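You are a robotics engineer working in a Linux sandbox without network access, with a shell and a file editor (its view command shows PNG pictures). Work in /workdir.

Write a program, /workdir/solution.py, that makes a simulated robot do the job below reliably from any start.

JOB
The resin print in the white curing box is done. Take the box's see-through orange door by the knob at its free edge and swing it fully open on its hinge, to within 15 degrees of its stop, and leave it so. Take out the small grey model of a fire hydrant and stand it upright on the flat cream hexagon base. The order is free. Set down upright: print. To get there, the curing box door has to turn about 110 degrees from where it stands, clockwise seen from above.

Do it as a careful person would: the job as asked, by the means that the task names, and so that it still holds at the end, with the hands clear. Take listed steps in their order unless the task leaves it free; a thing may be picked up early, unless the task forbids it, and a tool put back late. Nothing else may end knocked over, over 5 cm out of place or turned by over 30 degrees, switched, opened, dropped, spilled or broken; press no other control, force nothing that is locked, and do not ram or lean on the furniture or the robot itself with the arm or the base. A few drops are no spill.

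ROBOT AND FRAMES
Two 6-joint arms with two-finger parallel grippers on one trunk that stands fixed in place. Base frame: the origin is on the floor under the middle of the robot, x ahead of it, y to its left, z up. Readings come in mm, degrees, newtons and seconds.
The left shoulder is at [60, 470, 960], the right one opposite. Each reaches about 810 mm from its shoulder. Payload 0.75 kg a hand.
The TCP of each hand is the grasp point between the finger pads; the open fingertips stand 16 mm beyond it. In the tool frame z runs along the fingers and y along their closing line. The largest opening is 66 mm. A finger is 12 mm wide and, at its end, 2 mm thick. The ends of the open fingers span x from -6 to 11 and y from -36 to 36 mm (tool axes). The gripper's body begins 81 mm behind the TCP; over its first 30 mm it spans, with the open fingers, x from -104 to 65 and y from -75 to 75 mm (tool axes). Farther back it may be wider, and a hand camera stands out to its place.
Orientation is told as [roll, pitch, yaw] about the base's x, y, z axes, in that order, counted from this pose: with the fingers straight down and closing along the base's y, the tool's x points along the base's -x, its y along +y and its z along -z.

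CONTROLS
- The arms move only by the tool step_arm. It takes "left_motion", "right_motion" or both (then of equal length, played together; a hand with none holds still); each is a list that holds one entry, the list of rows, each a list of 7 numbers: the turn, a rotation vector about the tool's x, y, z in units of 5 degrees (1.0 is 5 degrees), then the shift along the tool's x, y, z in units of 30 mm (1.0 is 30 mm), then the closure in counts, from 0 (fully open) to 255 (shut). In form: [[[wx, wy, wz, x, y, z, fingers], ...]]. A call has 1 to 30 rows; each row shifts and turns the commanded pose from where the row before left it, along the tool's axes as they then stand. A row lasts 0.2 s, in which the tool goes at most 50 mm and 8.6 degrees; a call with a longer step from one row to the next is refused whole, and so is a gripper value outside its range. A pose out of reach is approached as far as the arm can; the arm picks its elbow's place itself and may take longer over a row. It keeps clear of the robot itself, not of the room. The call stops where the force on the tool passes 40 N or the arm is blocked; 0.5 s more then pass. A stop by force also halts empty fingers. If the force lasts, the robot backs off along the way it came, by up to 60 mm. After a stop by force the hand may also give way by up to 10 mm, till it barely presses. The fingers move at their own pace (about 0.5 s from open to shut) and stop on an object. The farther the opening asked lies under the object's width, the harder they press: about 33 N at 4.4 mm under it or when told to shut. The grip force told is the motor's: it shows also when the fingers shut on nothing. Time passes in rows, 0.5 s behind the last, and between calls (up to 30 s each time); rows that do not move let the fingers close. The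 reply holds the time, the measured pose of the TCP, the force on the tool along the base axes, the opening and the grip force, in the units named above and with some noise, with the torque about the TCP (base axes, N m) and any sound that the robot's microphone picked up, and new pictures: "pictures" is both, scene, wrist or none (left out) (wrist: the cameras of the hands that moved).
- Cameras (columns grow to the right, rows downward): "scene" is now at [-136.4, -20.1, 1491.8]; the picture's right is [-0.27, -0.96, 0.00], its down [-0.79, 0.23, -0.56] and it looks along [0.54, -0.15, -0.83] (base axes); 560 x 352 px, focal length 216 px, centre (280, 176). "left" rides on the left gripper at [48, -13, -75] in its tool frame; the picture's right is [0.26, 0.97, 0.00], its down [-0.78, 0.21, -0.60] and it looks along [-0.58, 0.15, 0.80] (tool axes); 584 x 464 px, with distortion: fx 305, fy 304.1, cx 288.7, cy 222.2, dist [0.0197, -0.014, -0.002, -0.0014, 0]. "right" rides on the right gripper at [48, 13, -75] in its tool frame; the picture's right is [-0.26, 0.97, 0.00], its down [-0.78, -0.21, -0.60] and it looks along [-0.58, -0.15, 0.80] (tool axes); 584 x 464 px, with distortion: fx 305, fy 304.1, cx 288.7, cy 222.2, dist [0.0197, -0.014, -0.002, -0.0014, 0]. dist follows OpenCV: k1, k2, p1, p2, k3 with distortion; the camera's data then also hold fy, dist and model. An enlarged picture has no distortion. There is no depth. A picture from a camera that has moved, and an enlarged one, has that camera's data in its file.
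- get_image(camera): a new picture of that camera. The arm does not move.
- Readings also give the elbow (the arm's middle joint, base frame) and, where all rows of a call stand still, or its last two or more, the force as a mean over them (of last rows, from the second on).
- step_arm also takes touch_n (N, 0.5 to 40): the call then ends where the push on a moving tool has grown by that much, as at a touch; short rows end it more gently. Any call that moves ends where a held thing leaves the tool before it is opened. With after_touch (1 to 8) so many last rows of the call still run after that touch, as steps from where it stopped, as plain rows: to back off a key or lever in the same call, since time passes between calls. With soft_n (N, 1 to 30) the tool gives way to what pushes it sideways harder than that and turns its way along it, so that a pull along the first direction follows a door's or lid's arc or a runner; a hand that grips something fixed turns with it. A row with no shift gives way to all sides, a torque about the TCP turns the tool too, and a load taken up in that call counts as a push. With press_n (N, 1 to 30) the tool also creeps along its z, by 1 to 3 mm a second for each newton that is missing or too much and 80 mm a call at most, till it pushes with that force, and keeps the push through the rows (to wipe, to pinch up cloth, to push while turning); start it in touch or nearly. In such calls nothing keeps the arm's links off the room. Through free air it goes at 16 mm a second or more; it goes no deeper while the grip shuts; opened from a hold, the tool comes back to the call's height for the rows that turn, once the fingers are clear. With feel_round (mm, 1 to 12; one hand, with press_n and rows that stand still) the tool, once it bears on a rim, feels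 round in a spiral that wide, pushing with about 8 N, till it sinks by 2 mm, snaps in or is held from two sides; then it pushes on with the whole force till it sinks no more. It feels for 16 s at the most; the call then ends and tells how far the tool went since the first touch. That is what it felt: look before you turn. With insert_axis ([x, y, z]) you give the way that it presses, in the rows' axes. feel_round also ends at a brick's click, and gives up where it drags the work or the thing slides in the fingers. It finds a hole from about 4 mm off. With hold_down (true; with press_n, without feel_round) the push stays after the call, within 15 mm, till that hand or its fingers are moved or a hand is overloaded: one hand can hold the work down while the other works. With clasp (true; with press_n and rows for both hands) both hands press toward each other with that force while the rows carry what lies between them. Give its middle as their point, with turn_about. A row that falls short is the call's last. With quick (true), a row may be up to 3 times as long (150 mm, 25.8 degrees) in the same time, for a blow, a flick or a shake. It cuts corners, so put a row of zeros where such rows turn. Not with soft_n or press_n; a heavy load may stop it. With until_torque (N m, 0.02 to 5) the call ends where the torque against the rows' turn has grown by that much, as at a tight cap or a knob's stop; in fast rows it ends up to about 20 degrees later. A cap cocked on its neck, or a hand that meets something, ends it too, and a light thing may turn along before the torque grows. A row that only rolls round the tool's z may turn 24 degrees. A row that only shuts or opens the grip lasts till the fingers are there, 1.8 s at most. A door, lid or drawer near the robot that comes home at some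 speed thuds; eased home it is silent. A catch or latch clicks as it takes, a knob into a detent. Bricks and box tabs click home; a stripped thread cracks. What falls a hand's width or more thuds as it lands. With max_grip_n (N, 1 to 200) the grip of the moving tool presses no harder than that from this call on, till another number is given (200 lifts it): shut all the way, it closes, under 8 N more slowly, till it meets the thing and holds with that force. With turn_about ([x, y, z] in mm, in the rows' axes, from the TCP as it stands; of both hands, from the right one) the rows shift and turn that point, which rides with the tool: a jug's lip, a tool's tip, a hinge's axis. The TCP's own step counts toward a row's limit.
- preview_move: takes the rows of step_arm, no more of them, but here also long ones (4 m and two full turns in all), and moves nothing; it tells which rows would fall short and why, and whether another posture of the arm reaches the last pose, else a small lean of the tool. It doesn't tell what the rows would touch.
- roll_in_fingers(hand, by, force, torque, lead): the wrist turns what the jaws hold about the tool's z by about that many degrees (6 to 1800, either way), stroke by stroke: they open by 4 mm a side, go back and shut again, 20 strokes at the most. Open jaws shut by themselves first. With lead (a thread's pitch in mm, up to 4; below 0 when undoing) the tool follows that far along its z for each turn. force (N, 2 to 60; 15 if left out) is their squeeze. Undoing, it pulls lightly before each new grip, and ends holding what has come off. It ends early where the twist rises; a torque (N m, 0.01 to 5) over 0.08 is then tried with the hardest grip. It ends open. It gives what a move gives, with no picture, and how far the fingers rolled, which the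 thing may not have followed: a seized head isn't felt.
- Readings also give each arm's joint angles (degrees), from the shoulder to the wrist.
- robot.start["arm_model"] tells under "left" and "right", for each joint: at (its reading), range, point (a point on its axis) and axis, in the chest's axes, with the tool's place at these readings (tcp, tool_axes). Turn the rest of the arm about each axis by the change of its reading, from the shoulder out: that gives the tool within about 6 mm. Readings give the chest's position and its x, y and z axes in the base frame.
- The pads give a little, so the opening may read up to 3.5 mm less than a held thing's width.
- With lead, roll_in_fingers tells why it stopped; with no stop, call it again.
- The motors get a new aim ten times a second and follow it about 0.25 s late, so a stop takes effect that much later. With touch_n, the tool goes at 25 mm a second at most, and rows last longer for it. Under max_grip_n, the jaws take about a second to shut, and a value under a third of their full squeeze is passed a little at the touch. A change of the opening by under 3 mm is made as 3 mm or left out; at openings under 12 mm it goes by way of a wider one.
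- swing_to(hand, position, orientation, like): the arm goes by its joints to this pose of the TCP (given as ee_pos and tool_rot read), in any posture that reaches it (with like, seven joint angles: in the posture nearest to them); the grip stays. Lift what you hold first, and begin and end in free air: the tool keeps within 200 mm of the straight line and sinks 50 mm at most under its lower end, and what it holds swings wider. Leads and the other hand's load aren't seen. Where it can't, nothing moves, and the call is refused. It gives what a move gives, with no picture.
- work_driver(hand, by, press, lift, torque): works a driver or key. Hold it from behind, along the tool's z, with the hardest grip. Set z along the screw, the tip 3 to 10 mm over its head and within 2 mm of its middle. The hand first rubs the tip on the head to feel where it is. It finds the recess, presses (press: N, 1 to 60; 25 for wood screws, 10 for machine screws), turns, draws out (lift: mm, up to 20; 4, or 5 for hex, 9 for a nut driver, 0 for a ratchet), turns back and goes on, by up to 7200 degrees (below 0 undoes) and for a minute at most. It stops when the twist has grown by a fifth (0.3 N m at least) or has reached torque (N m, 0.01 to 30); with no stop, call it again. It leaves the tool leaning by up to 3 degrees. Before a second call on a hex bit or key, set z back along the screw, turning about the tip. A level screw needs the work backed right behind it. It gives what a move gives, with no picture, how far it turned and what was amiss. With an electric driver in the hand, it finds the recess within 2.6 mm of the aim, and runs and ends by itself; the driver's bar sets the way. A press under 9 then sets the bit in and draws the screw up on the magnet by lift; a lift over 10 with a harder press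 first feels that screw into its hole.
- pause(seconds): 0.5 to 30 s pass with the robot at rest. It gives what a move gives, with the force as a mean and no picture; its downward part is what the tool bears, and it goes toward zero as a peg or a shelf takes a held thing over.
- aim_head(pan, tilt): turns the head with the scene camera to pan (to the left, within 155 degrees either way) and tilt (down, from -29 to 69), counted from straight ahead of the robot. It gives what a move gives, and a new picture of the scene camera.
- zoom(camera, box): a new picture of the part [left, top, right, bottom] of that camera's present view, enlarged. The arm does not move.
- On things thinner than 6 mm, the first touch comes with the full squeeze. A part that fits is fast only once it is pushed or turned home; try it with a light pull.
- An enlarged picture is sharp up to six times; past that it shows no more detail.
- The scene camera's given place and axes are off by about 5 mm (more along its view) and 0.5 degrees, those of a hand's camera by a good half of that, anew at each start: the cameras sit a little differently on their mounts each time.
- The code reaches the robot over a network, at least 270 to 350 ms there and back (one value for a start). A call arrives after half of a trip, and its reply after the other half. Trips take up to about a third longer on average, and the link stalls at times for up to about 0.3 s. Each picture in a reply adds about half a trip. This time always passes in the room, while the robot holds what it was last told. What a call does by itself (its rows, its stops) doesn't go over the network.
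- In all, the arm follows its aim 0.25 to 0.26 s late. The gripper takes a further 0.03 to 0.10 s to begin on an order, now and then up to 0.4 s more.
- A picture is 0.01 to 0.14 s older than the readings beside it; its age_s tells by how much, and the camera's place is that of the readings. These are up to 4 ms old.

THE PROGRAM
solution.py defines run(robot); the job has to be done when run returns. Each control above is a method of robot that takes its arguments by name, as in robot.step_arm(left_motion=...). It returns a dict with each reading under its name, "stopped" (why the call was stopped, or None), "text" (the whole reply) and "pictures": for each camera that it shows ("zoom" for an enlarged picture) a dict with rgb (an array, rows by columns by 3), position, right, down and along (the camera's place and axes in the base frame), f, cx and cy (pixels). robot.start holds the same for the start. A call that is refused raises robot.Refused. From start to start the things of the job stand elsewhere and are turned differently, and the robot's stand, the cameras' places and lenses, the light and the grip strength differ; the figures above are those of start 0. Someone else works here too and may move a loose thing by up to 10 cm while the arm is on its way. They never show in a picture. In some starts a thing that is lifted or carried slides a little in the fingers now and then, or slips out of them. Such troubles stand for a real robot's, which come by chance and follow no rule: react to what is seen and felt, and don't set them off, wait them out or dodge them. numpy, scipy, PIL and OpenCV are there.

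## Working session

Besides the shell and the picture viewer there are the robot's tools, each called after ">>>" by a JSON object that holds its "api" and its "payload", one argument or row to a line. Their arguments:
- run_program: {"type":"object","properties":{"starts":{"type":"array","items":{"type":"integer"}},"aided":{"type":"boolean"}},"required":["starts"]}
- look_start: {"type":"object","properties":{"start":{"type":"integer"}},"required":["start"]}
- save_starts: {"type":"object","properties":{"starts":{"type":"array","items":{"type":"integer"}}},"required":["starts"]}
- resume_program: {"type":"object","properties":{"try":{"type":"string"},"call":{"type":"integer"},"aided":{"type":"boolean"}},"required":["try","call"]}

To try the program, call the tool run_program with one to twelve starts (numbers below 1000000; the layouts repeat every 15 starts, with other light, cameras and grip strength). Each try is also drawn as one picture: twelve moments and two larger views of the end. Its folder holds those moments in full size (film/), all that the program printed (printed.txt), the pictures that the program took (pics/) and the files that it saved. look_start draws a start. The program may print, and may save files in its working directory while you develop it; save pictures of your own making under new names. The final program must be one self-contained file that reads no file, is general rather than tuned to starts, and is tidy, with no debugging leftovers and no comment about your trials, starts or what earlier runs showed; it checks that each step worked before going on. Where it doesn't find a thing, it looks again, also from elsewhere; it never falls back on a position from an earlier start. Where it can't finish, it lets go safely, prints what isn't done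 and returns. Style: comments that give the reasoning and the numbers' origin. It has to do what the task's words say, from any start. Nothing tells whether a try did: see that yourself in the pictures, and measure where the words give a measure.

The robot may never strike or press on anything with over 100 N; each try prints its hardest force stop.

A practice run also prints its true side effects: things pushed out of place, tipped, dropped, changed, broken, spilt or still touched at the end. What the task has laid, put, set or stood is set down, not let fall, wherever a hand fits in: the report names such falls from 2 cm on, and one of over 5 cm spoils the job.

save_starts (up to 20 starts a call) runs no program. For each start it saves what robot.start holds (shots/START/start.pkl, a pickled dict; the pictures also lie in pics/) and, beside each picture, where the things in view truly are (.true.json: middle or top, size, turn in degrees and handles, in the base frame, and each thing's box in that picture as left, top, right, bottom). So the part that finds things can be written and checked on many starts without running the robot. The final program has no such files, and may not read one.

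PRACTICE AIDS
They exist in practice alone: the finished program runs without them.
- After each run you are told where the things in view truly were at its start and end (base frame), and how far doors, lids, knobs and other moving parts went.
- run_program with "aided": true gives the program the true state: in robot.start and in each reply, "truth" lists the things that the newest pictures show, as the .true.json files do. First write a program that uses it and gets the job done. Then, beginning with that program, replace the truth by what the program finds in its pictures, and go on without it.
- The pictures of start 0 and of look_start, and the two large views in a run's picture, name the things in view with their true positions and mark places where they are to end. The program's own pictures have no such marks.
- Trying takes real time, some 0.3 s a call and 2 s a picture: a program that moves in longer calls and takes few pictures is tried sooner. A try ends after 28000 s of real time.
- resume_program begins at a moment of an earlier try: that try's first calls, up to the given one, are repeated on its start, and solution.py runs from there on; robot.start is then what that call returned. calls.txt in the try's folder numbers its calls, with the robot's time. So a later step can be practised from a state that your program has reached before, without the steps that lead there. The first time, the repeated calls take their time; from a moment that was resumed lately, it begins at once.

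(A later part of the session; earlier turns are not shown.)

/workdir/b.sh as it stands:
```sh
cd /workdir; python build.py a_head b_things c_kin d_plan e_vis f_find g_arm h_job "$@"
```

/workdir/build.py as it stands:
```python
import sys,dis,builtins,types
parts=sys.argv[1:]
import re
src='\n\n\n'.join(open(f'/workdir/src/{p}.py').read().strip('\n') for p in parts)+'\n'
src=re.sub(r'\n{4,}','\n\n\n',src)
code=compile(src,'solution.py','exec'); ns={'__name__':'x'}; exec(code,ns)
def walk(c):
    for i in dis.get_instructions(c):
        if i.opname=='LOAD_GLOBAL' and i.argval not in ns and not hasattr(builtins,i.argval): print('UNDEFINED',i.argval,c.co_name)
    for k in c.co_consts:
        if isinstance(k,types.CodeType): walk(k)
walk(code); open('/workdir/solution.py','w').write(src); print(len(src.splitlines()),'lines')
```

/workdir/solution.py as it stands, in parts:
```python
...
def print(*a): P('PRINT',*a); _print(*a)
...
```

>>> {"api": "run_program", "payload": {
  "starts": [79,268,82],
  "aided": true
}}

```text
start 79: the program ran to its end; ended at 190 s after 85 calls; force stops 0; side effects: none; picture: runs/044_start79/film.png
truly, at the start (base frame, mm): curing box door middle [438.0, 8.0, 906.0], turned to 0.0 degrees (shut 0.0, open 110.0); bare hexagon base middle [669.0, -267.0, 767.0], turned -21.0 degrees; curing box middle [509.0, 84.0, 877.0], turned 45.0 degrees; rough round base middle [711.0, 10.0, 764.0], turned 45.0 degrees
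truly, at the end (base frame, mm): curing box door middle [277.0, 28.0, 906.0], turned to 103.5 degrees (shut 0.0, open 110.0); hydrant print middle [670.0, -269.0, 802.0], turned -21.0 degrees; bare hexagon base middle [669.0, -267.0, 767.0], turned -21.0 degrees
truly, parts that move: curing box door turns from 0 (shut) to 110 (open) degrees: 0 at the start, 0 to 103.5 on the way, 103.5 at the end; start key slides from 0 (shut) to 2 (open) mm: -0 at the start, -0 to -0 on the way, -0 at the end; shaker switch turns from -9 (shut) to 9 (open) degrees: -9 at the start, -9 to -9 on the way, -9 at the end; shaker cup slides from 0 (shut) to 4 (open) mm: -0 at the start, -0 to -0 on the way, -0 at the end; turntable switch turns from -9 (shut) to 9 (open) degrees: -9 at the start, -9 to -9 on the way, -9 at the end; curing plate turns from 0 (shut) to 360 (open) degrees: 0 at the start, 0 to 0.4 on the way, 0.3 at the end
The door is open.
The print stands on the base.

start 268: the program ran to its end; ended at 189 s after 97 calls; force stops 0; side effects: none; picture: runs/044_start268/film.png
truly, at the start (base frame, mm): curing box door middle [304.0, 317.0, 906.0], turned to 0.0 degrees (shut 0.0, open 110.0); bare hexagon base middle [628.0, 337.0, 767.0], turned 20.0 degrees; curing box middle [302.0, 421.0, 877.0], turned 89.0 degrees; unpainted plaque middle [570.0, 515.0, 762.0], turned 6.0 degrees; shaker cup middle [685.0, 580.0, 841.0], slid to -0.0 (shut 0.0, open 4.0)
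truly, at the end (base frame, mm): curing box door middle [191.0, 189.0, 906.0], turned to 105.5 degrees (shut 0.0, open 110.0); hydrant print middle [626.0, 334.0, 802.0], turned 50.0 degrees; bare hexagon base middle [628.0, 337.0, 767.0], turned 20.0 degrees; curing box middle [289.0, 408.0, 877.0], turned 98.0 degrees; curing plate middle [289.0, 408.0, 821.0], turned to 0.9 degrees (shut 0.0, open 360.0); curing box cord middle [315.0, 777.0, 771.0]; turntable platter middle [505.0, 780.0, 801.0], turned to -0.0 degrees (shut 0.0, open 360.0); display turntable middle [505.0, 775.0, 778.0], turned 90.0 degrees
truly, parts that move: curing box door turns from 0 (shut) to 110 (open) degrees: 0 at the start, 0 to 105.5 on the way, 105.5 at the end; shaker cup slides from 0 (shut) to 4 (open) mm: -0 at the start, -0 to -0 on the way, -0 at the end; start key slides from 0 (shut) to 2 (open) mm: -0 at the start, -0 to -0 on the way, -0 at the end; shaker switch turns from -9 (shut) to 9 (open) degrees: -9 at the start, -9 to -9 on the way, -9 at the end; turntable switch turns from -9 (shut) to 9 (open) degrees: -9 at the start, -9 to -9 on the way, -9 at the end; turntable platter turns from 0 (shut) to 360 (open) degrees: -0 at the start, -0 to -0 on the way, -0 at the end; curing plate turns from 0 (shut) to 360 (open) degrees: 0.2 at the start, 0.2 to 0.9 on the way, 0.9 at the end
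The door is open.
The print stands on the base.

start 82: the program ran to its end; ended at 232 s after 104 calls; force stops 0; side effects: none; picture: runs/044_start82/film.png
truly, at the start (base frame, mm): curing box door middle [544.0, -27.0, 906.0], turned to 0.0 degrees (shut 0.0, open 110.0); bare hexagon base middle [702.0, -229.0, 767.0], turned -72.0 degrees; curing box middle [615.0, 49.0, 877.0], turned 45.0 degrees
truly, at the end (base frame, mm): curing box door middle [380.0, -2.0, 906.0], turned to 107.5 degrees (shut 0.0, open 110.0); hydrant print middle [703.0, -229.0, 802.0], turned 23.0 degrees; bare hexagon base middle [702.0, -229.0, 767.0], turned -72.0 degrees
truly, parts that move: curing box door turns from 0 (shut) to 110 (open) degrees: 0 at the start, 0 to 107.5 on the way, 107.5 at the end; start key slides from 0 (shut) to 2 (open) mm: -0 at the start, -0 to -0 on the way, -0 at the end; shaker switch turns from -9 (shut) to 9 (open) degrees: -9 at the start, -9 to -9 on the way, -9 at the end; shaker cup slides from 0 (shut) to 4 (open) mm: -0 at the start, -0 to -0 on the way, -0 at the end; turntable switch turns from -9 (shut) to 9 (open) degrees: -9 at the start, -9 to -9 on the way, -9 at the end; curing plate turns from 0 (shut) to 360 (open) degrees: 0.1 at the start, -0 to 0.1 on the way, -0 at the end; turntable platter turns from 0 (shut) to 360 (open) degrees: -0 at the start, -0 to -0 on the way, -0 at the end
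The print is not where it stood; backing out to look again.
The door is open.
The print stands on the base.
```

```bash
cd /workdir && sed -n '/plan_reach/,$p' runs/044_start82/dev.txt | cut -c1-210 | head -75; cat runs/042_start82/printed.txt
```

```text
plan_reach [-3.7 -5.4 29.3] head -9 tilt 42 camtop True q [  45.   35.   90.  -40.   11. -134.] 1.6
  swing right [  0. -27. 114.  76. -53.  11.] [  0. -26. 114.  86.  24.  81.] [  0. -26. 114.  85.  24.  81.]
  r #47 t=104.8 [473.  -91.4 997.1] err [-0.6  1.9  2.4] [ 0.  -0.4  0.4] F [0 1 3] q [ 34  15 104  86  24  81] op 66.0
[15] find_chamber [0.7, 0.69, 0.51] [610.   60.8 758.2] moved [ -1.8   2.3 -11.5] [-5.  -4.6  6.6]
[15] find_print [0.8, 0.78, 0.28] [572.7  26.3 822. ] moved [-31.9 -39.6   1.2] [ 0.2 -0.1  0. ]
plan_reach [-3.5 -0.2 29.5] head 3 tilt 45 camtop True q [ 43.  36.  88.  16.  12. 151.] 1.6
  r #49 t=114.1 [501.1 -43.2 861.1] err [-1.2  0.6  0.6] [ 0.3  0.2 -0. ] F [-12 -12   4] q [ 43  36  88  17  12 151] op 66.0
[16] find_chamber [0.37, 0.37, 0.37] [607.   64.9 759.4] moved [-3.   4.1  1.2] [ 0.8 -3.4 -1.9]
[16] find_print [0.19, 0.13, 0.13] None
   TRUE hydrant prin [636.0, 39.0, 851.0] [  7.8 -21.9  91. ] tilt 0 yaw 45.0
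  r #51 t=117.1 [516.   -5.9 854.8] err [-0.3  0.5 -0.2] [-2.3 -1.9  2.7] F [ -2 -11   5] q [ 46  42  78  -7  12 172] op 66.0
[17] find_chamber [0.52, 0.52, 0.52] [610.3  62.2 756.9] moved [ 3.3 -2.8 -2.5] [-1.8  4.1  1.5]
[17] find_print [0.17, 0.16, 0.13] None
  r #53 t=120.0 [548.2   6.9 860.4] err [-2.9  1.1 -0.8] [ 0.  -0.1  0.6] F [-19 -16   2] q [ 44  49  62   6  26 161] op 66.0
  r #54 t=121.2 [549.6   6.5 861. ] err [-1.5  0.7 -0.2] [ 0.   0.3 -0.2] F [-13 -12   4] q [ 43  49  61   6  27 163] op 66.0
[18] find_chamber [0.56, 0.56, 0.56] [612.9  56.8 756.3] moved [ 2.7 -5.4 -0.6] [ 0.2  0.  -0.8]
[18] find_print [0.14, 0.14, 0.11] None
PRINT The print is not where it stood; backing out to look again.
  r #56 t=125.4 [503.  -41.1 861.2] err [-1.5  3.  -0.3] [ 0.2 -0.1  0.3] F [15 16 -7] q [ 43  36  86  10  14 158] op 66.0
  r #58 t=133.3 [472.6 -84.  984.8] err [-1.2  1.2 -2.2] [-0.3 -0.2  0.2] F [13 10 -5] q [ 35  17 101  75  25  84] op 66.0
[19] find_chamber [0.6, 0.5, 0.47] [608.6  61.9 757. ] moved [-4.3  5.2  0.6] [ 1.  -0.6  1.4]
[19] find_print [0.64, 0.61, 0.23] [626.2  57.4 823. ] moved [22.8 -9.4  3.4] [-0.2  0.1 -0. ]
plan_reach [-4.5  6.9 28. ] head -12 tilt 24 camtop True q [  45.   38.   99. -163.   25.  -20.] 2.7
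  r #63 t=159.7 [518.7 -53.8 862.1] err [2.1 1.4 2.1] [ 0.7  0.2 -0.2] F [-10  -8   4] q [  44   38   99 -163   25  -19] op 66.0
[20] find_chamber [0.69, 0.69, 0.57] [607.9  70.8 766.1] moved [-0.7  8.8  9.2] [ 0.2 -0.9 -1.3]
[20] find_print [0.3, 0.14, 0.13] None
  r #65 t=162.4 [532.7 -18.5 867.8] err [0.2 1.  0.5] [0.1 0.  0.3] F [-12 -13   5] q [  47   42   89 -151   21  -30] op 66.0
[21] find_chamber [0.6, 0.54, 0.45] [614.2  67.6 768.1] moved [ 6.3 -3.2  2. ] [-0.1 -0.4 -0.3]
[21] find_print [0.6, 0.23, 0.22] [630.   62.4 835. ] moved [-0.2 -0.   0.5] [ 0.3 -0.5 -0. ]
  r #67 t=165.2 [556.6   5.1 868.3] err [-1.7  2.2 -1.4] [-0.  -0.   0.5] F [-14 -13   6] q [  47   48   78 -142   17  -40] op 66.0
  r #68 t=166.6 [558.    3.4 867.8] err [-0.3  0.5 -1.9] [-0.3  0.2 -0.1] F [ 2  3 -7] q [  47   48   78 -139   17  -43] op 66.0
[22] find_chamber [0.53, 0.53, 0.53] [617.2  62.6 768.3] moved [ 3.  -5.   0.2] [-0.3 -0.1 -2.1]
[22] find_print [0.75, 0.28, 0.26] [633.9  58.6 834.3] moved [ 1.3  1.3 -1. ] [ 0.1 -0.1 -0. ]
  r #70 t=169.6 [581.   26.9 869.5] err [-0.9  0.8  0.3] [0.2 0.2 0.1] F [-13 -12   8] q [  47   54   65 -115   15  -67] op 66.0
[23] find_chamber [0.48, 0.48, 0.48] [620.6  57.2 767.5] moved [ 3.4 -5.4 -0.9] [-0.7  0.3  1.3]
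[23] find_print [0.72, 0.24, 0.19] [637.6  53.8 833.3] moved [-0.1 -0.6 -0.1] [ 0.1  0.  -0. ]
  r #72 t=172.2 [601.1  40.4 869.2] err [-0.9  0.2  0.8] [ 0.3 -0.1 -0. ] F [-12  -9  10] q [ 46  59  55 -93  11 -90] op 66.0
[24] find_chamber [0.41, 0.41, 0.36] [621.5  53.5 765.5] moved [ 0.9 -3.7 -2. ] [-0.3  0.2 -0.4]
[24] find_print [0.64, 0.27, 0.24] [639.   50.4 830.8] moved [ 0.3  0.1 -0.4] [ 0.1  0.3 -0. ]
  r #74 t=176.4 [627.1  52.7 858.2] err [ 0.4 -0.4  0.5] [ 0.2 -0.1 -0.2] F [ -9 -14  12] q [  46   68   37  -56   14 -129] op 66.0
[25] find_chamber [0.28, 0.22, 0.22] None
[25] find_print [0.6, 0.27, 0.17] [638.4  48.3 827.4] moved [-0.5 -2.1 -3.5] [-0.3  0.6  0. ]
  r #76 t=178.5 [627.4  50.1 856.8] err [ 1.2 -0.9  2.6] [ 0.4  0.1 -0.6] F [  7  13 -13] q [  45   68   38  -58   13 -126] op 66.0
[26] find_chamber [0.34, 0.26, 0.19] [617.5  51.2 763.8] moved [-4.  -2.3 -1.7] [-1.2  2.5  0.3]
[26] find_print [0.66, 0.22, 0.2] [639.5  49.5 824.5] moved [ 2.4  2.1 -0.4] [-0.2 -0.6  0. ]
[27] find_held [0.57] [638.6  49.9 825.5] moved [ 1.3 -2.5  1.4] [ 0.4 -2.1  0.5]
  r #80 t=184.6 [626.7  50.1 859.5] err [-0.3 -0.8 -2.1] [-0.1  0.3 -0. ] F [ 5  8 -6] q [  45   67   38  -56   13 -129] op 33.7
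   TRUE hydrant prin [637.0, 40.0, 858.0] [  9.2 -21.9  98. ] tilt 0 yaw 46.0
  r #81 t=185.8 [628.1  51.1 864.4] err [1.1 0.2 2.8] [ 0.2 -0.  -0.1] F [  6   8 -10] q [  45   68   38  -55   14 -129] op 33.7
   TRUE hydrant prin [534.0, -76.0, 862.0] [-145.7  -31.1  102. ] tilt 2 yaw 43.0
  r #82 t=192.2 [525.1 -57.8 873.7] err [ 0.2  0.8 -1.1] [ 0.6  0.1 -0.2] F [13 12 -9] q [  45   37   98 -154   25  -27] op 33.7
[28] find_held [0.62] [536.5 -58.1 842.3] moved [ 0.  -0.1  0.7] [ 0.3 -0.5  0.4]
plan_carry (np.float64(14.347066869359743), 41.0) 0.7
   TRUE hydrant prin [652.0, -173.0, 835.0] [-130.8 -183.1   75. ] tilt 20 yaw 24.0
  r #84 t=201.2 [ 650.7 -162.   842.3] err [ 1.2  1.  -0.4] [ 0.2 -0.2 -0.4] F [-15 -11   6] q [  31   47   73  -47   18 -122] op 33.4
   TRUE hydrant prin [652.0, -173.0, 835.0] [-130.8 -183.1   75. ] tilt 19 yaw 24.0
[29] find_held [0.73, 0.63, 0.58] [ 648.6 -165.9  809.7] moved [-1.3 -1.1  0.7] [-1.3  0.4 -0.5]
[30] find_base [0.53, 0.53, 0.53] [ 711.6 -220.5  774.2] moved [14.  -4.4  8.1] up [-2.4  6.8]
   TRUE hydrant prin [713.0, -221.0, 842.0] [-121.6 -260.2   82. ] tilt 17 yaw 22.0
  r #87 t=207.1 [ 711.7 -209.2  848.1] err [-0.1  1.5 -1.5] [0.2 0.4 0.3] F [-18  -9   3] q [  25   54   59  -34   23 -144] op 33.4
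   TRUE hydrant prin [713.0, -222.0, 834.0] [-122.3 -260.9   74. ] tilt 17 yaw 22.0
  r #88 t=208.5 [ 711.3 -210.2  840.2] err [-0.5  0.5  0.6] [-0.1  0.5  0.2] F [3 2 5] q [  25   54   59  -36   23 -143] op 33.4
[31] find_held [0.67] [ 710.1 -218.1  808.1] moved [ 0.  -0.4 -0.1] [0.1 0.  0.5]
[32] find_base_under [0.35, 0.19, 0.19] [ 707.7 -227.2  766.6] moved [-3.8 -6.8 -7.6] [-0.4  0.1 -0.7]
   TRUE hydrant prin [710.0, -228.0, 831.0] [-128.7 -263.    71. ] tilt 17 yaw 22.0
  r #91 t=211.2 [ 708.6 -215.3  837.6] err [0.7 1.8 1.8] [-0.2  0.1  0.1] F [23 13 -9] q [  25   53   61  -39   21 -140] op 33.2
   TRUE hydrant prin [707.0, -230.0, 812.0] [-132.2 -262.3   52. ] tilt 17 yaw 22.0
  r #92 t=213.2 [ 705.8 -217.5  819.4] err [-2.1 -0.4 -4.4] [-0.5  0.6  0.1] F [-3  0  5] q [  25   55   62  -41   20 -137] op 33.2
   TRUE hydrant prin [710.0, -229.0, 814.0] [-129.4 -263.8   54. ] tilt 17 yaw 22.0
  r #93 t=214.8 [ 708.6 -216.6  820.3] err [ 0.7  0.5 -0.5] [ 0.1  0.  -0. ] F [-8 -4  5] q [  25   55   61  -42   19 -136] op 33.2
   TRUE hydrant prin [708.0, -230.0, 809.0] [-131.5 -263.    49. ] tilt 17 yaw 21.0
  r #94 t=216.0 [ 706.8 -217.6  815.7] err [-1.1 -0.5 -2.1] [ 0.2  0.  -0. ] F [5 3 4] q [  25   55   62  -44   19 -134] op 33.2
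  r #95 t=217.2 [ 708.3 -216.9  815. ] err [0.4 0.2 0.2] [ 0.3  0.2 -0.1] F [-20 -10   6] q [  25   56   61  -43   19 -135] op 33.2
   TRUE hydrant prin [710.0, -229.0, 807.0] [-129.4 -263.8   47. ] tilt 16 yaw 22.0
  r #96 t=218.4 [ 708.2 -216.6  813.4] err [0.3 0.5 1.6] [-0.1 -0.3  0.4] F [9 4 7] q [  25   56   62  -44   18 -134] op 33.0
Trouble: the fingers do not get to the print.
Trouble: the fingers do not get to the print.
The door is open.
The print stands on the base.
```

```bash
cd /workdir && sh b.sh && awk 'length>100' solution.py; python -m pyflakes solution.py 2>&1 | head; python - <<'E'
import re
s=open('/workdir/solution.py').read()
names=set(re.findall(r'^\s*(?:def|class) (\w+)',s,re.M))|set(re.findall(r'\b([A-Z][A-Z_]{2,})\b',s))
print([n for n in names if len(re.findall(r'\b'+n+r'\b',s))<2])
print(re.findall(r'open\(|pickle|truth|start \d|trial',s))
E
cp solution.py tmp/final_e.py; rm -rf tmp/src_045; cp -r src tmp/src_045
```

```text
1675 lines
python3.13: No module named pyflakes
['run', 'INTER_LINEAR']
[]
```

>>> {"api": "run_program", "payload": {
  "starts": [90,91,92,93,94,95,96,97,98,99,100,283]
}}

```text
start 90: the program ran to its end; ended at 170 s after 81 calls; force stops 0; side effects: none; picture: runs/045_start90/film.png
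truly, at the start (base frame, mm): curing box door middle [473.0, -27.0, 906.0], turned to 0.0 degrees (shut 0.0, open 110.0); bare hexagon base middle [618.0, -214.0, 767.0], turned -30.0 degrees; curing box middle [544.0, 49.0, 877.0], turned 45.0 degrees
truly, at the end (base frame, mm): curing box door middle [321.0, -18.0, 906.0], turned to 105.2 degrees (shut 0.0, open 110.0); hydrant print middle [618.0, -211.0, 802.0], turned 76.0 degrees; bare hexagon base middle [618.0, -214.0, 767.0], turned -30.0 degrees
truly, parts that move: curing box door turns from 0 (shut) to 110 (open) degrees: 0 at the start, 0 to 105.2 on the way, 105.2 at the end; start key slides from 0 (shut) to 2 (open) mm: -0 at the start, -0 to -0 on the way, -0 at the end; shaker switch turns from -9 (shut) to 9 (open) degrees: -9 at the start, -9 to -9 on the way, -9 at the end; shaker cup slides from 0 (shut) to 4 (open) mm: -0 at the start, -0 to -0 on the way, -0 at the end; turntable switch turns from -9 (shut) to 9 (open) degrees: -9 at the start, -9 to -9 on the way, -9 at the end; curing plate turns from 0 (shut) to 360 (open) degrees: -1.4 at the start, -2.1 to -1.4 on the way, -2.1 at the end
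The door is open.
The print stands on the base.

start 91: the program ran to its end; ended at 253 s after 96 calls; force stops 0; side effects: none; picture: runs/045_start91/film.png
truly, at the start (base frame, mm): curing box door middle [509.0, -63.0, 906.0], turned to 0.0 degrees (shut 0.0, open 110.0); bare hexagon base middle [725.0, -289.0, 767.0], turned -119.0 degrees; curing box middle [580.0, 14.0, 877.0], turned 45.0 degrees
truly, at the end (base frame, mm): curing box door middle [345.0, -38.0, 906.0], turned to 106.4 degrees (shut 0.0, open 110.0); hydrant print middle [727.0, -287.0, 802.0], turned 29.0 degrees; bare hexagon base middle [725.0, -289.0, 767.0], turned -119.0 degrees
truly, parts that move: curing box door turns from 0 (shut) to 110 (open) degrees: 0 at the start, 0 to 106.4 on the way, 106.4 at the end; start key slides from 0 (shut) to 2 (open) mm: -0 at the start, -0 to -0 on the way, -0 at the end; shaker switch turns from -9 (shut) to 9 (open) degrees: -9 at the start, -9 to -9 on the way, -9 at the end; shaker cup slides from 0 (shut) to 4 (open) mm: -0 at the start, -0 to -0 on the way, -0 at the end; turntable switch turns from -9 (shut) to 9 (open) degrees: -9 at the start, -9 to -9 on the way, -9 at the end; curing plate turns from 0 (shut) to 360 (open) degrees: -0 at the start, -0 to 0.3 on the way, 0.1 at the end; turntable platter turns from 0 (shut) to 360 (open) degrees: -0 at the start, -0 to -0 on the way, -0 at the end
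The print is not where it stood; backing out to look again.
The door is open.
The print stands on the base.

start 92: the program ran to its end; ended at 170 s after 78 calls; force stops 0; side effects: none; picture: runs/045_start92/film.png
truly, at the start (base frame, mm): curing box door middle [465.0, -4.0, 906.0], turned to 0.0 degrees (shut 0.0, open 110.0); bare hexagon base middle [512.0, -172.0, 767.0], turned -169.0 degrees; start key middle [470.0, -60.0, 793.0], slid to -0.0 (shut 0.0, open 2.0); curing box middle [570.0, 0.0, 877.0], turned 0.0 degrees; rough round base middle [660.0, -195.0, 764.0], turned 0.0 degrees; unpainted plaque middle [665.0, -270.0, 762.0], turned -84.0 degrees; shaker switch middle [672.0, -411.0, 791.0], turned to -9.0 degrees (shut -9.0, open 9.0)
truly, at the end (base frame, mm): curing box door middle [367.0, 129.0, 906.0], turned to 105.7 degrees (shut 0.0, open 110.0); hydrant print middle [511.0, -169.0, 802.0], turned 25.0 degrees; bare hexagon base middle [512.0, -172.0, 767.0], turned -169.0 degrees
truly, parts that move: curing box door turns from 0 (shut) to 110 (open) degrees: 0 at the start, 0 to 105.7 on the way, 105.7 at the end; start key slides from 0 (shut) to 2 (open) mm: -0 at the start, -0 to -0 on the way, -0 at the end; shaker switch turns from -9 (shut) to 9 (open) degrees: -9 at the start, -9 to -9 on the way, -9 at the end; shaker cup slides from 0 (shut) to 4 (open) mm: -0 at the start, -0 to -0 on the way, -0 at the end; turntable switch turns from -9 (shut) to 9 (open) degrees: -9 at the start, -9 to -9 on the way, -9 at the end; curing plate turns from 0 (shut) to 360 (open) degrees: 0.2 at the start, 0.2 to 2.8 on the way, 2.8 at the end
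The door is open.
The print stands on the base.

start 93: the program ran to its end; ended at 170 s after 80 calls; force stops 0; side effects: none; picture: runs/045_start93/film.png
truly, at the start (base frame, mm): curing box door middle [509.0, -63.0, 906.0], turned to 0.0 degrees (shut 0.0, open 110.0); bare hexagon base middle [660.0, -188.0, 767.0], turned -44.0 degrees; curing box middle [580.0, 14.0, 877.0], turned 45.0 degrees
truly, at the end (base frame, mm): curing box door middle [350.0, -44.0, 906.0], turned to 106.5 degrees (shut 0.0, open 110.0); hydrant print middle [664.0, -190.0, 802.0], turned 50.0 degrees; bare hexagon base middle [660.0, -188.0, 767.0], turned -44.0 degrees
truly, parts that move: curing box door turns from 0 (shut) to 110 (open) degrees: 0 at the start, 0 to 106.5 on the way, 106.5 at the end; start key slides from 0 (shut) to 2 (open) mm: -0 at the start, -0 to -0 on the way, -0 at the end; shaker switch turns from -9 (shut) to 9 (open) degrees: -9 at the start, -9 to -9 on the way, -9 at the end; shaker cup slides from 0 (shut) to 4 (open) mm: -0 at the start, -0 to -0 on the way, -0 at the end; turntable switch turns from -9 (shut) to 9 (open) degrees: -9 at the start, -9 to -9 on the way, -9 at the end; curing plate turns from 0 (shut) to 360 (open) degrees: -2.3 at the start, -2.3 to -0.7 on the way, -0.7 at the end
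The door is open.
The print stands on the base.

start 94: the program ran to its end; ended at 194 s after 88 calls; force stops 0; side effects: none; picture: runs/045_start94/film.png
truly, at the start (base frame, mm): curing box door middle [438.0, 8.0, 906.0], turned to 0.0 degrees (shut 0.0, open 110.0); bare hexagon base middle [669.0, -267.0, 767.0], turned -21.0 degrees; curing box middle [509.0, 84.0, 877.0], turned 45.0 degrees; start key middle [481.0, -29.0, 793.0], slid to -0.0 (shut 0.0, open 2.0)
truly, at the end (base frame, mm): curing box door middle [274.0, 30.0, 906.0], turned to 106.1 degrees (shut 0.0, open 110.0); hydrant print middle [670.0, -271.0, 802.0], turned -8.0 degrees; bare hexagon base middle [669.0, -267.0, 767.0], turned -21.0 degrees
truly, parts that move: curing box door turns from 0 (shut) to 110 (open) degrees: 0 at the start, 0 to 106.1 on the way, 106.1 at the end; start key slides from 0 (shut) to 2 (open) mm: -0 at the start, -0 to -0 on the way, -0 at the end; shaker switch turns from -9 (shut) to 9 (open) degrees: -9 at the start, -9 to -9 on the way, -9 at the end; shaker cup slides from 0 (shut) to 4 (open) mm: -0 at the start, -0 to -0 on the way, -0 at the end; turntable switch turns from -9 (shut) to 9 (open) degrees: -9 at the start, -9 to -9 on the way, -9 at the end; curing plate turns from 0 (shut) to 360 (open) degrees: 0.1 at the start, 0.1 to 0.6 on the way, 0.5 at the end
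The door is open.
The print stands on the base.

start 95: the program ran to its end; ended at 166 s after 79 calls; force stops 0; side effects: none; picture: runs/045_start95/film.png
truly, at the start (base frame, mm): curing box door middle [509.0, -63.0, 906.0], turned to 0.0 degrees (shut 0.0, open 110.0); bare hexagon base middle [624.0, -200.0, 767.0], turned 116.0 degrees; curing box middle [580.0, 14.0, 877.0], turned 45.0 degrees; start key middle [551.0, -99.0, 793.0], slid to -0.0 (shut 0.0, open 2.0)
truly, at the end (base frame, mm): curing box door middle [343.0, -36.0, 906.0], turned to 108.9 degrees (shut 0.0, open 110.0); hydrant print middle [624.0, -199.0, 802.0], turned 73.0 degrees; bare hexagon base middle [624.0, -200.0, 767.0], turned 116.0 degrees
truly, parts that move: curing box door turns from 0 (shut) to 110 (open) degrees: 0 at the start, 0 to 108.9 on the way, 108.9 at the end; start key slides from 0 (shut) to 2 (open) mm: -0 at the start, -0 to -0 on the way, -0 at the end; shaker switch turns from -9 (shut) to 9 (open) degrees: -9 at the start, -9 to -9 on the way, -9 at the end; shaker cup slides from 0 (shut) to 4 (open) mm: -0 at the start, -0 to -0 on the way, -0 at the end; turntable switch turns from -9 (shut) to 9 (open) degrees: -9 at the start, -9 to -9 on the way, -9 at the end; curing plate turns from 0 (shut) to 360 (open) degrees: -0 at the start, -0.1 to 0.9 on the way, 0.7 at the end
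The door is open.
The print stands on the base.

start 96: the program ran to its end; ended at 201 s after 89 calls; force stops 0; side effects: none; picture: runs/045_start96/film.png
truly, at the start (base frame, mm): curing box door middle [465.0, -104.0, 906.0], turned to 0.0 degrees (shut 0.0, open 110.0); bare hexagon base middle [506.0, -349.0, 767.0], turned 138.0 degrees; curing box middle [570.0, -100.0, 877.0], turned 0.0 degrees; start key middle [470.0, -160.0, 793.0], slid to -0.0 (shut 0.0, open 2.0); rough round base middle [660.0, -295.0, 764.0], turned 0.0 degrees; unpainted plaque middle [665.0, -370.0, 762.0], turned -84.0 degrees; shaker switch middle [672.0, -511.0, 791.0], turned to -9.0 degrees (shut -9.0, open 9.0); shaker cup middle [730.0, -485.0, 841.0], slid to -0.0 (shut 0.0, open 4.0)
truly, at the end (base frame, mm): curing box door middle [366.0, 25.0, 906.0], turned to 102.4 degrees (shut 0.0, open 110.0); hydrant print middle [506.0, -344.0, 802.0], turned -6.0 degrees; bare hexagon base middle [506.0, -349.0, 767.0], turned 138.0 degrees
truly, parts that move: curing box door turns from 0 (shut) to 110 (open) degrees: 0 at the start, 0 to 102.4 on the way, 102.4 at the end; start key slides from 0 (shut) to 2 (open) mm: -0 at the start, -0 to -0 on the way, -0 at the end; shaker switch turns from -9 (shut) to 9 (open) degrees: -9 at the start, -9 to -9 on the way, -9 at the end; shaker cup slides from 0 (shut) to 4 (open) mm: -0 at the start, -0 to -0 on the way, -0 at the end; turntable switch turns from -9 (shut) to 9 (open) degrees: -9 at the start, -9 to -9 on the way, -9 at the end; curing plate turns from 0 (shut) to 360 (open) degrees: 0.3 at the start, 0.3 to 0.4 on the way, 0.4 at the end; turntable platter turns from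 0 (shut) to 360 (open) degrees: -0 at the start, -0 to -0 on the way, -0 at the end
The print is not where it stood; backing out to look again.
The door is open.
The print stands on the base.

start 97: the program ran to its end; ended at 179 s after 87 calls; force stops 0; side effects: none; picture: runs/045_start97/film.png
truly, at the start (base frame, mm): curing box door middle [544.0, -27.0, 906.0], turned to 0.0 degrees (shut 0.0, open 110.0); bare hexagon base middle [702.0, -228.0, 767.0], turned -72.0 degrees; curing box middle [615.0, 49.0, 877.0], turned 45.0 degrees; start key middle [587.0, -64.0, 793.0], slid to -0.0 (shut 0.0, open 2.0)
truly, at the end (base frame, mm): curing box door middle [379.0, 2.0, 906.0], turned to 108.3 degrees (shut 0.0, open 110.0); hydrant print middle [706.0, -230.0, 802.0], turned 22.0 degrees; bare hexagon base middle [702.0, -228.0, 767.0], turned -72.0 degrees
truly, parts that move: curing box door turns from 0 (shut) to 110 (open) degrees: 0 at the start, 0 to 108.3 on the way, 108.3 at the end; start key slides from 0 (shut) to 2 (open) mm: -0 at the start, -0 to -0 on the way, -0 at the end; shaker switch turns from -9 (shut) to 9 (open) degrees: -9 at the start, -9 to -9 on the way, -9 at the end; shaker cup slides from 0 (shut) to 4 (open) mm: -0 at the start, -0 to -0 on the way, -0 at the end; turntable switch turns from -9 (shut) to 9 (open) degrees: -9 at the start, -9 to -9 on the way, -9 at the end; curing plate turns from 0 (shut) to 360 (open) degrees: 0.1 at the start, 0.1 to 2.2 on the way, 2.2 at the end
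The door is open.
The print stands on the base.

start 98: the program ran to its end; ended at 201 s after 93 calls; force stops 0; side effects: none; picture: runs/045_start98/film.png
truly, at the start (base frame, mm): curing box door middle [473.0, -27.0, 906.0], turned to 0.0 degrees (shut 0.0, open 110.0); bare hexagon base middle [514.0, -161.0, 767.0], turned 22.0 degrees; curing box middle [544.0, 49.0, 877.0], turned 45.0 degrees; start key middle [516.0, -64.0, 793.0], slid to -0.0 (shut 0.0, open 2.0)
truly, at the end (base frame, mm): curing box door middle [309.0, 0.0, 906.0], turned to 106.5 degrees (shut 0.0, open 110.0); hydrant print middle [515.0, -157.0, 802.0], turned 30.0 degrees; bare hexagon base middle [514.0, -161.0, 767.0], turned 22.0 degrees
truly, parts that move: curing box door turns from 0 (shut) to 110 (open) degrees: 0 at the start, 0 to 106.5 on the way, 106.5 at the end; start key slides from 0 (shut) to 2 (open) mm: -0 at the start, -0 to -0 on the way, -0 at the end; shaker switch turns from -9 (shut) to 9 (open) degrees: -9 at the start, -9 to -9 on the way, -9 at the end; shaker cup slides from 0 (shut) to 4 (open) mm: -0 at the start, -0 to -0 on the way, -0 at the end; turntable switch turns from -9 (shut) to 9 (open) degrees: -9 at the start, -9 to -9 on the way, -9 at the end; curing plate turns from 0 (shut) to 360 (open) degrees: 0.3 at the start, 0.3 to 0.4 on the way, 0.3 at the end; turntable platter turns from 0 (shut) to 360 (open) degrees: -0 at the start, -0 to -0 on the way, -0 at the end
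The print is not where it stood; backing out to look again.
The door is open.
The print stands on the base.

start 99: the program ran to its end; ended at 181 s after 79 calls; force stops 0; side effects: none; picture: runs/045_start99/film.png
truly, at the start (base frame, mm): curing box door middle [473.0, -27.0, 906.0], turned to 0.0 degrees (shut 0.0, open 110.0); bare hexagon base middle [622.0, -263.0, 767.0], turned 133.0 degrees; curing box middle [544.0, 49.0, 877.0], turned 45.0 degrees; start key middle [516.0, -64.0, 793.0], slid to -0.0 (shut 0.0, open 2.0)
truly, at the end (base frame, mm): curing box door middle [312.0, -7.0, 906.0], turned to 104.4 degrees (shut 0.0, open 110.0); hydrant print middle [623.0, -260.0, 802.0], turned -3.0 degrees; bare hexagon base middle [622.0, -263.0, 767.0], turned 133.0 degrees
truly, parts that move: curing box door turns from 0 (shut) to 110 (open) degrees: 0 at the start, 0 to 104.4 on the way, 104.4 at the end; start key slides from 0 (shut) to 2 (open) mm: -0 at the start, -0 to -0 on the way, -0 at the end; shaker switch turns from -9 (shut) to 9 (open) degrees: -9 at the start, -9 to -9 on the way, -9 at the end; shaker cup slides from 0 (shut) to 4 (open) mm: -0 at the start, -0 to -0 on the way, -0 at the end; turntable switch turns from -9 (shut) to 9 (open) degrees: -9 at the start, -9 to -9 on the way, -9 at the end; curing plate turns from 0 (shut) to 360 (open) degrees: 0 at the start, -0.1 to 0.4 on the way, 0.4 at the end
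The door is open.
The print stands on the base.

start 100: the program ran to its end; ended at 172 s after 78 calls; force stops 0; side effects: none; picture: runs/045_start100/film.png
truly, at the start (base frame, mm): curing box door middle [473.0, 43.0, 906.0], turned to 0.0 degrees (shut 0.0, open 110.0); bare hexagon base middle [624.0, -184.0, 767.0], turned 25.0 degrees; start key middle [516.0, 7.0, 793.0], slid to -0.0 (shut 0.0, open 2.0); curing box middle [544.0, 120.0, 877.0], turned 45.0 degrees
truly, at the end (base frame, mm): curing box door middle [310.0, 65.0, 906.0], turned to 106.1 degrees (shut 0.0, open 110.0); hydrant print middle [624.0, -182.0, 802.0], turned -8.0 degrees; bare hexagon base middle [624.0, -184.0, 767.0], turned 25.0 degrees
truly, parts that move: curing box door turns from 0 (shut) to 110 (open) degrees: 0 at the start, 0 to 106.1 on the way, 106.1 at the end; start key slides from 0 (shut) to 2 (open) mm: -0 at the start, -0 to -0 on the way, -0 at the end; shaker switch turns from -9 (shut) to 9 (open) degrees: -9 at the start, -9 to -9 on the way, -9 at the end; shaker cup slides from 0 (shut) to 4 (open) mm: -0 at the start, -0 to -0 on the way, -0 at the end; turntable switch turns from -9 (shut) to 9 (open) degrees: -9 at the start, -9 to -9 on the way, -9 at the end; curing plate turns from 0 (shut) to 360 (open) degrees: 0 at the start, -0.6 to 0.9 on the way, -0.6 at the end
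The door is open.
The print stands on the base.

start 283: the program ran to its end; ended at 195 s after 99 calls; force stops 0; side effects: none; picture: runs/045_start283/film.png
truly, at the start (base frame, mm): curing box door middle [304.0, 316.0, 906.0], turned to 0.0 degrees (shut 0.0, open 110.0); bare hexagon base middle [628.0, 337.0, 767.0], turned 20.0 degrees; curing box middle [301.0, 420.0, 877.0], turned 89.0 degrees
truly, at the end (base frame, mm): curing box door middle [191.0, 189.0, 906.0], turned to 106.7 degrees (shut 0.0, open 110.0); hydrant print middle [628.0, 337.0, 802.0], turned 45.0 degrees; bare hexagon base middle [628.0, 337.0, 767.0], turned 20.0 degrees; curing box middle [290.0, 408.0, 877.0], turned 98.0 degrees; curing plate middle [290.0, 408.0, 821.0], turned to 0.6 degrees (shut 0.0, open 360.0); turntable switch middle [505.0, 688.0, 777.0], turned to -9.0 degrees (shut -9.0, open 9.0); turntable platter middle [505.0, 780.0, 801.0], turned to -0.0 degrees (shut 0.0, open 360.0)
truly, parts that move: curing box door turns from 0 (shut) to 110 (open) degrees: 0 at the start, 0 to 106.7 on the way, 106.7 at the end; turntable switch turns from -9 (shut) to 9 (open) degrees: -9 at the start, -9 to -9 on the way, -9 at the end; start key slides from 0 (shut) to 2 (open) mm: -0 at the start, -0 to -0 on the way, -0 at the end; shaker switch turns from -9 (shut) to 9 (open) degrees: -9 at the start, -9 to -9 on the way, -9 at the end; shaker cup slides from 0 (shut) to 4 (open) mm: -0 at the start, -0 to -0 on the way, -0 at the end; turntable platter turns from 0 (shut) to 360 (open) degrees: -0 at the start, -0 to -0 on the way, -0 at the end; curing plate turns from 0 (shut) to 360 (open) degrees: -0.2 at the start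, -0.2 to 0.6 on the way, 0.6 at the end
The door is open.
The print stands on the base.
```

```bash
cd /workdir && python - <<'E'
from PIL import Image
import glob
ims=[]
for s in (90,91,92,93,94,95,96,97,98,99,100,283):
    f=sorted(glob.glob(f'runs/045_start{s}/pics/*_zoom.png'))[-1]
    ims.append(Image.open(f).convert('RGB').resize((320,201)))
m=Image.new('RGB',(1280,603))
for i,im in enumerate(ims): m.paste(im,((i%4)*320,(i//4)*201))
m.save('tmp/m.png')
E
```

```text
(no output)
```

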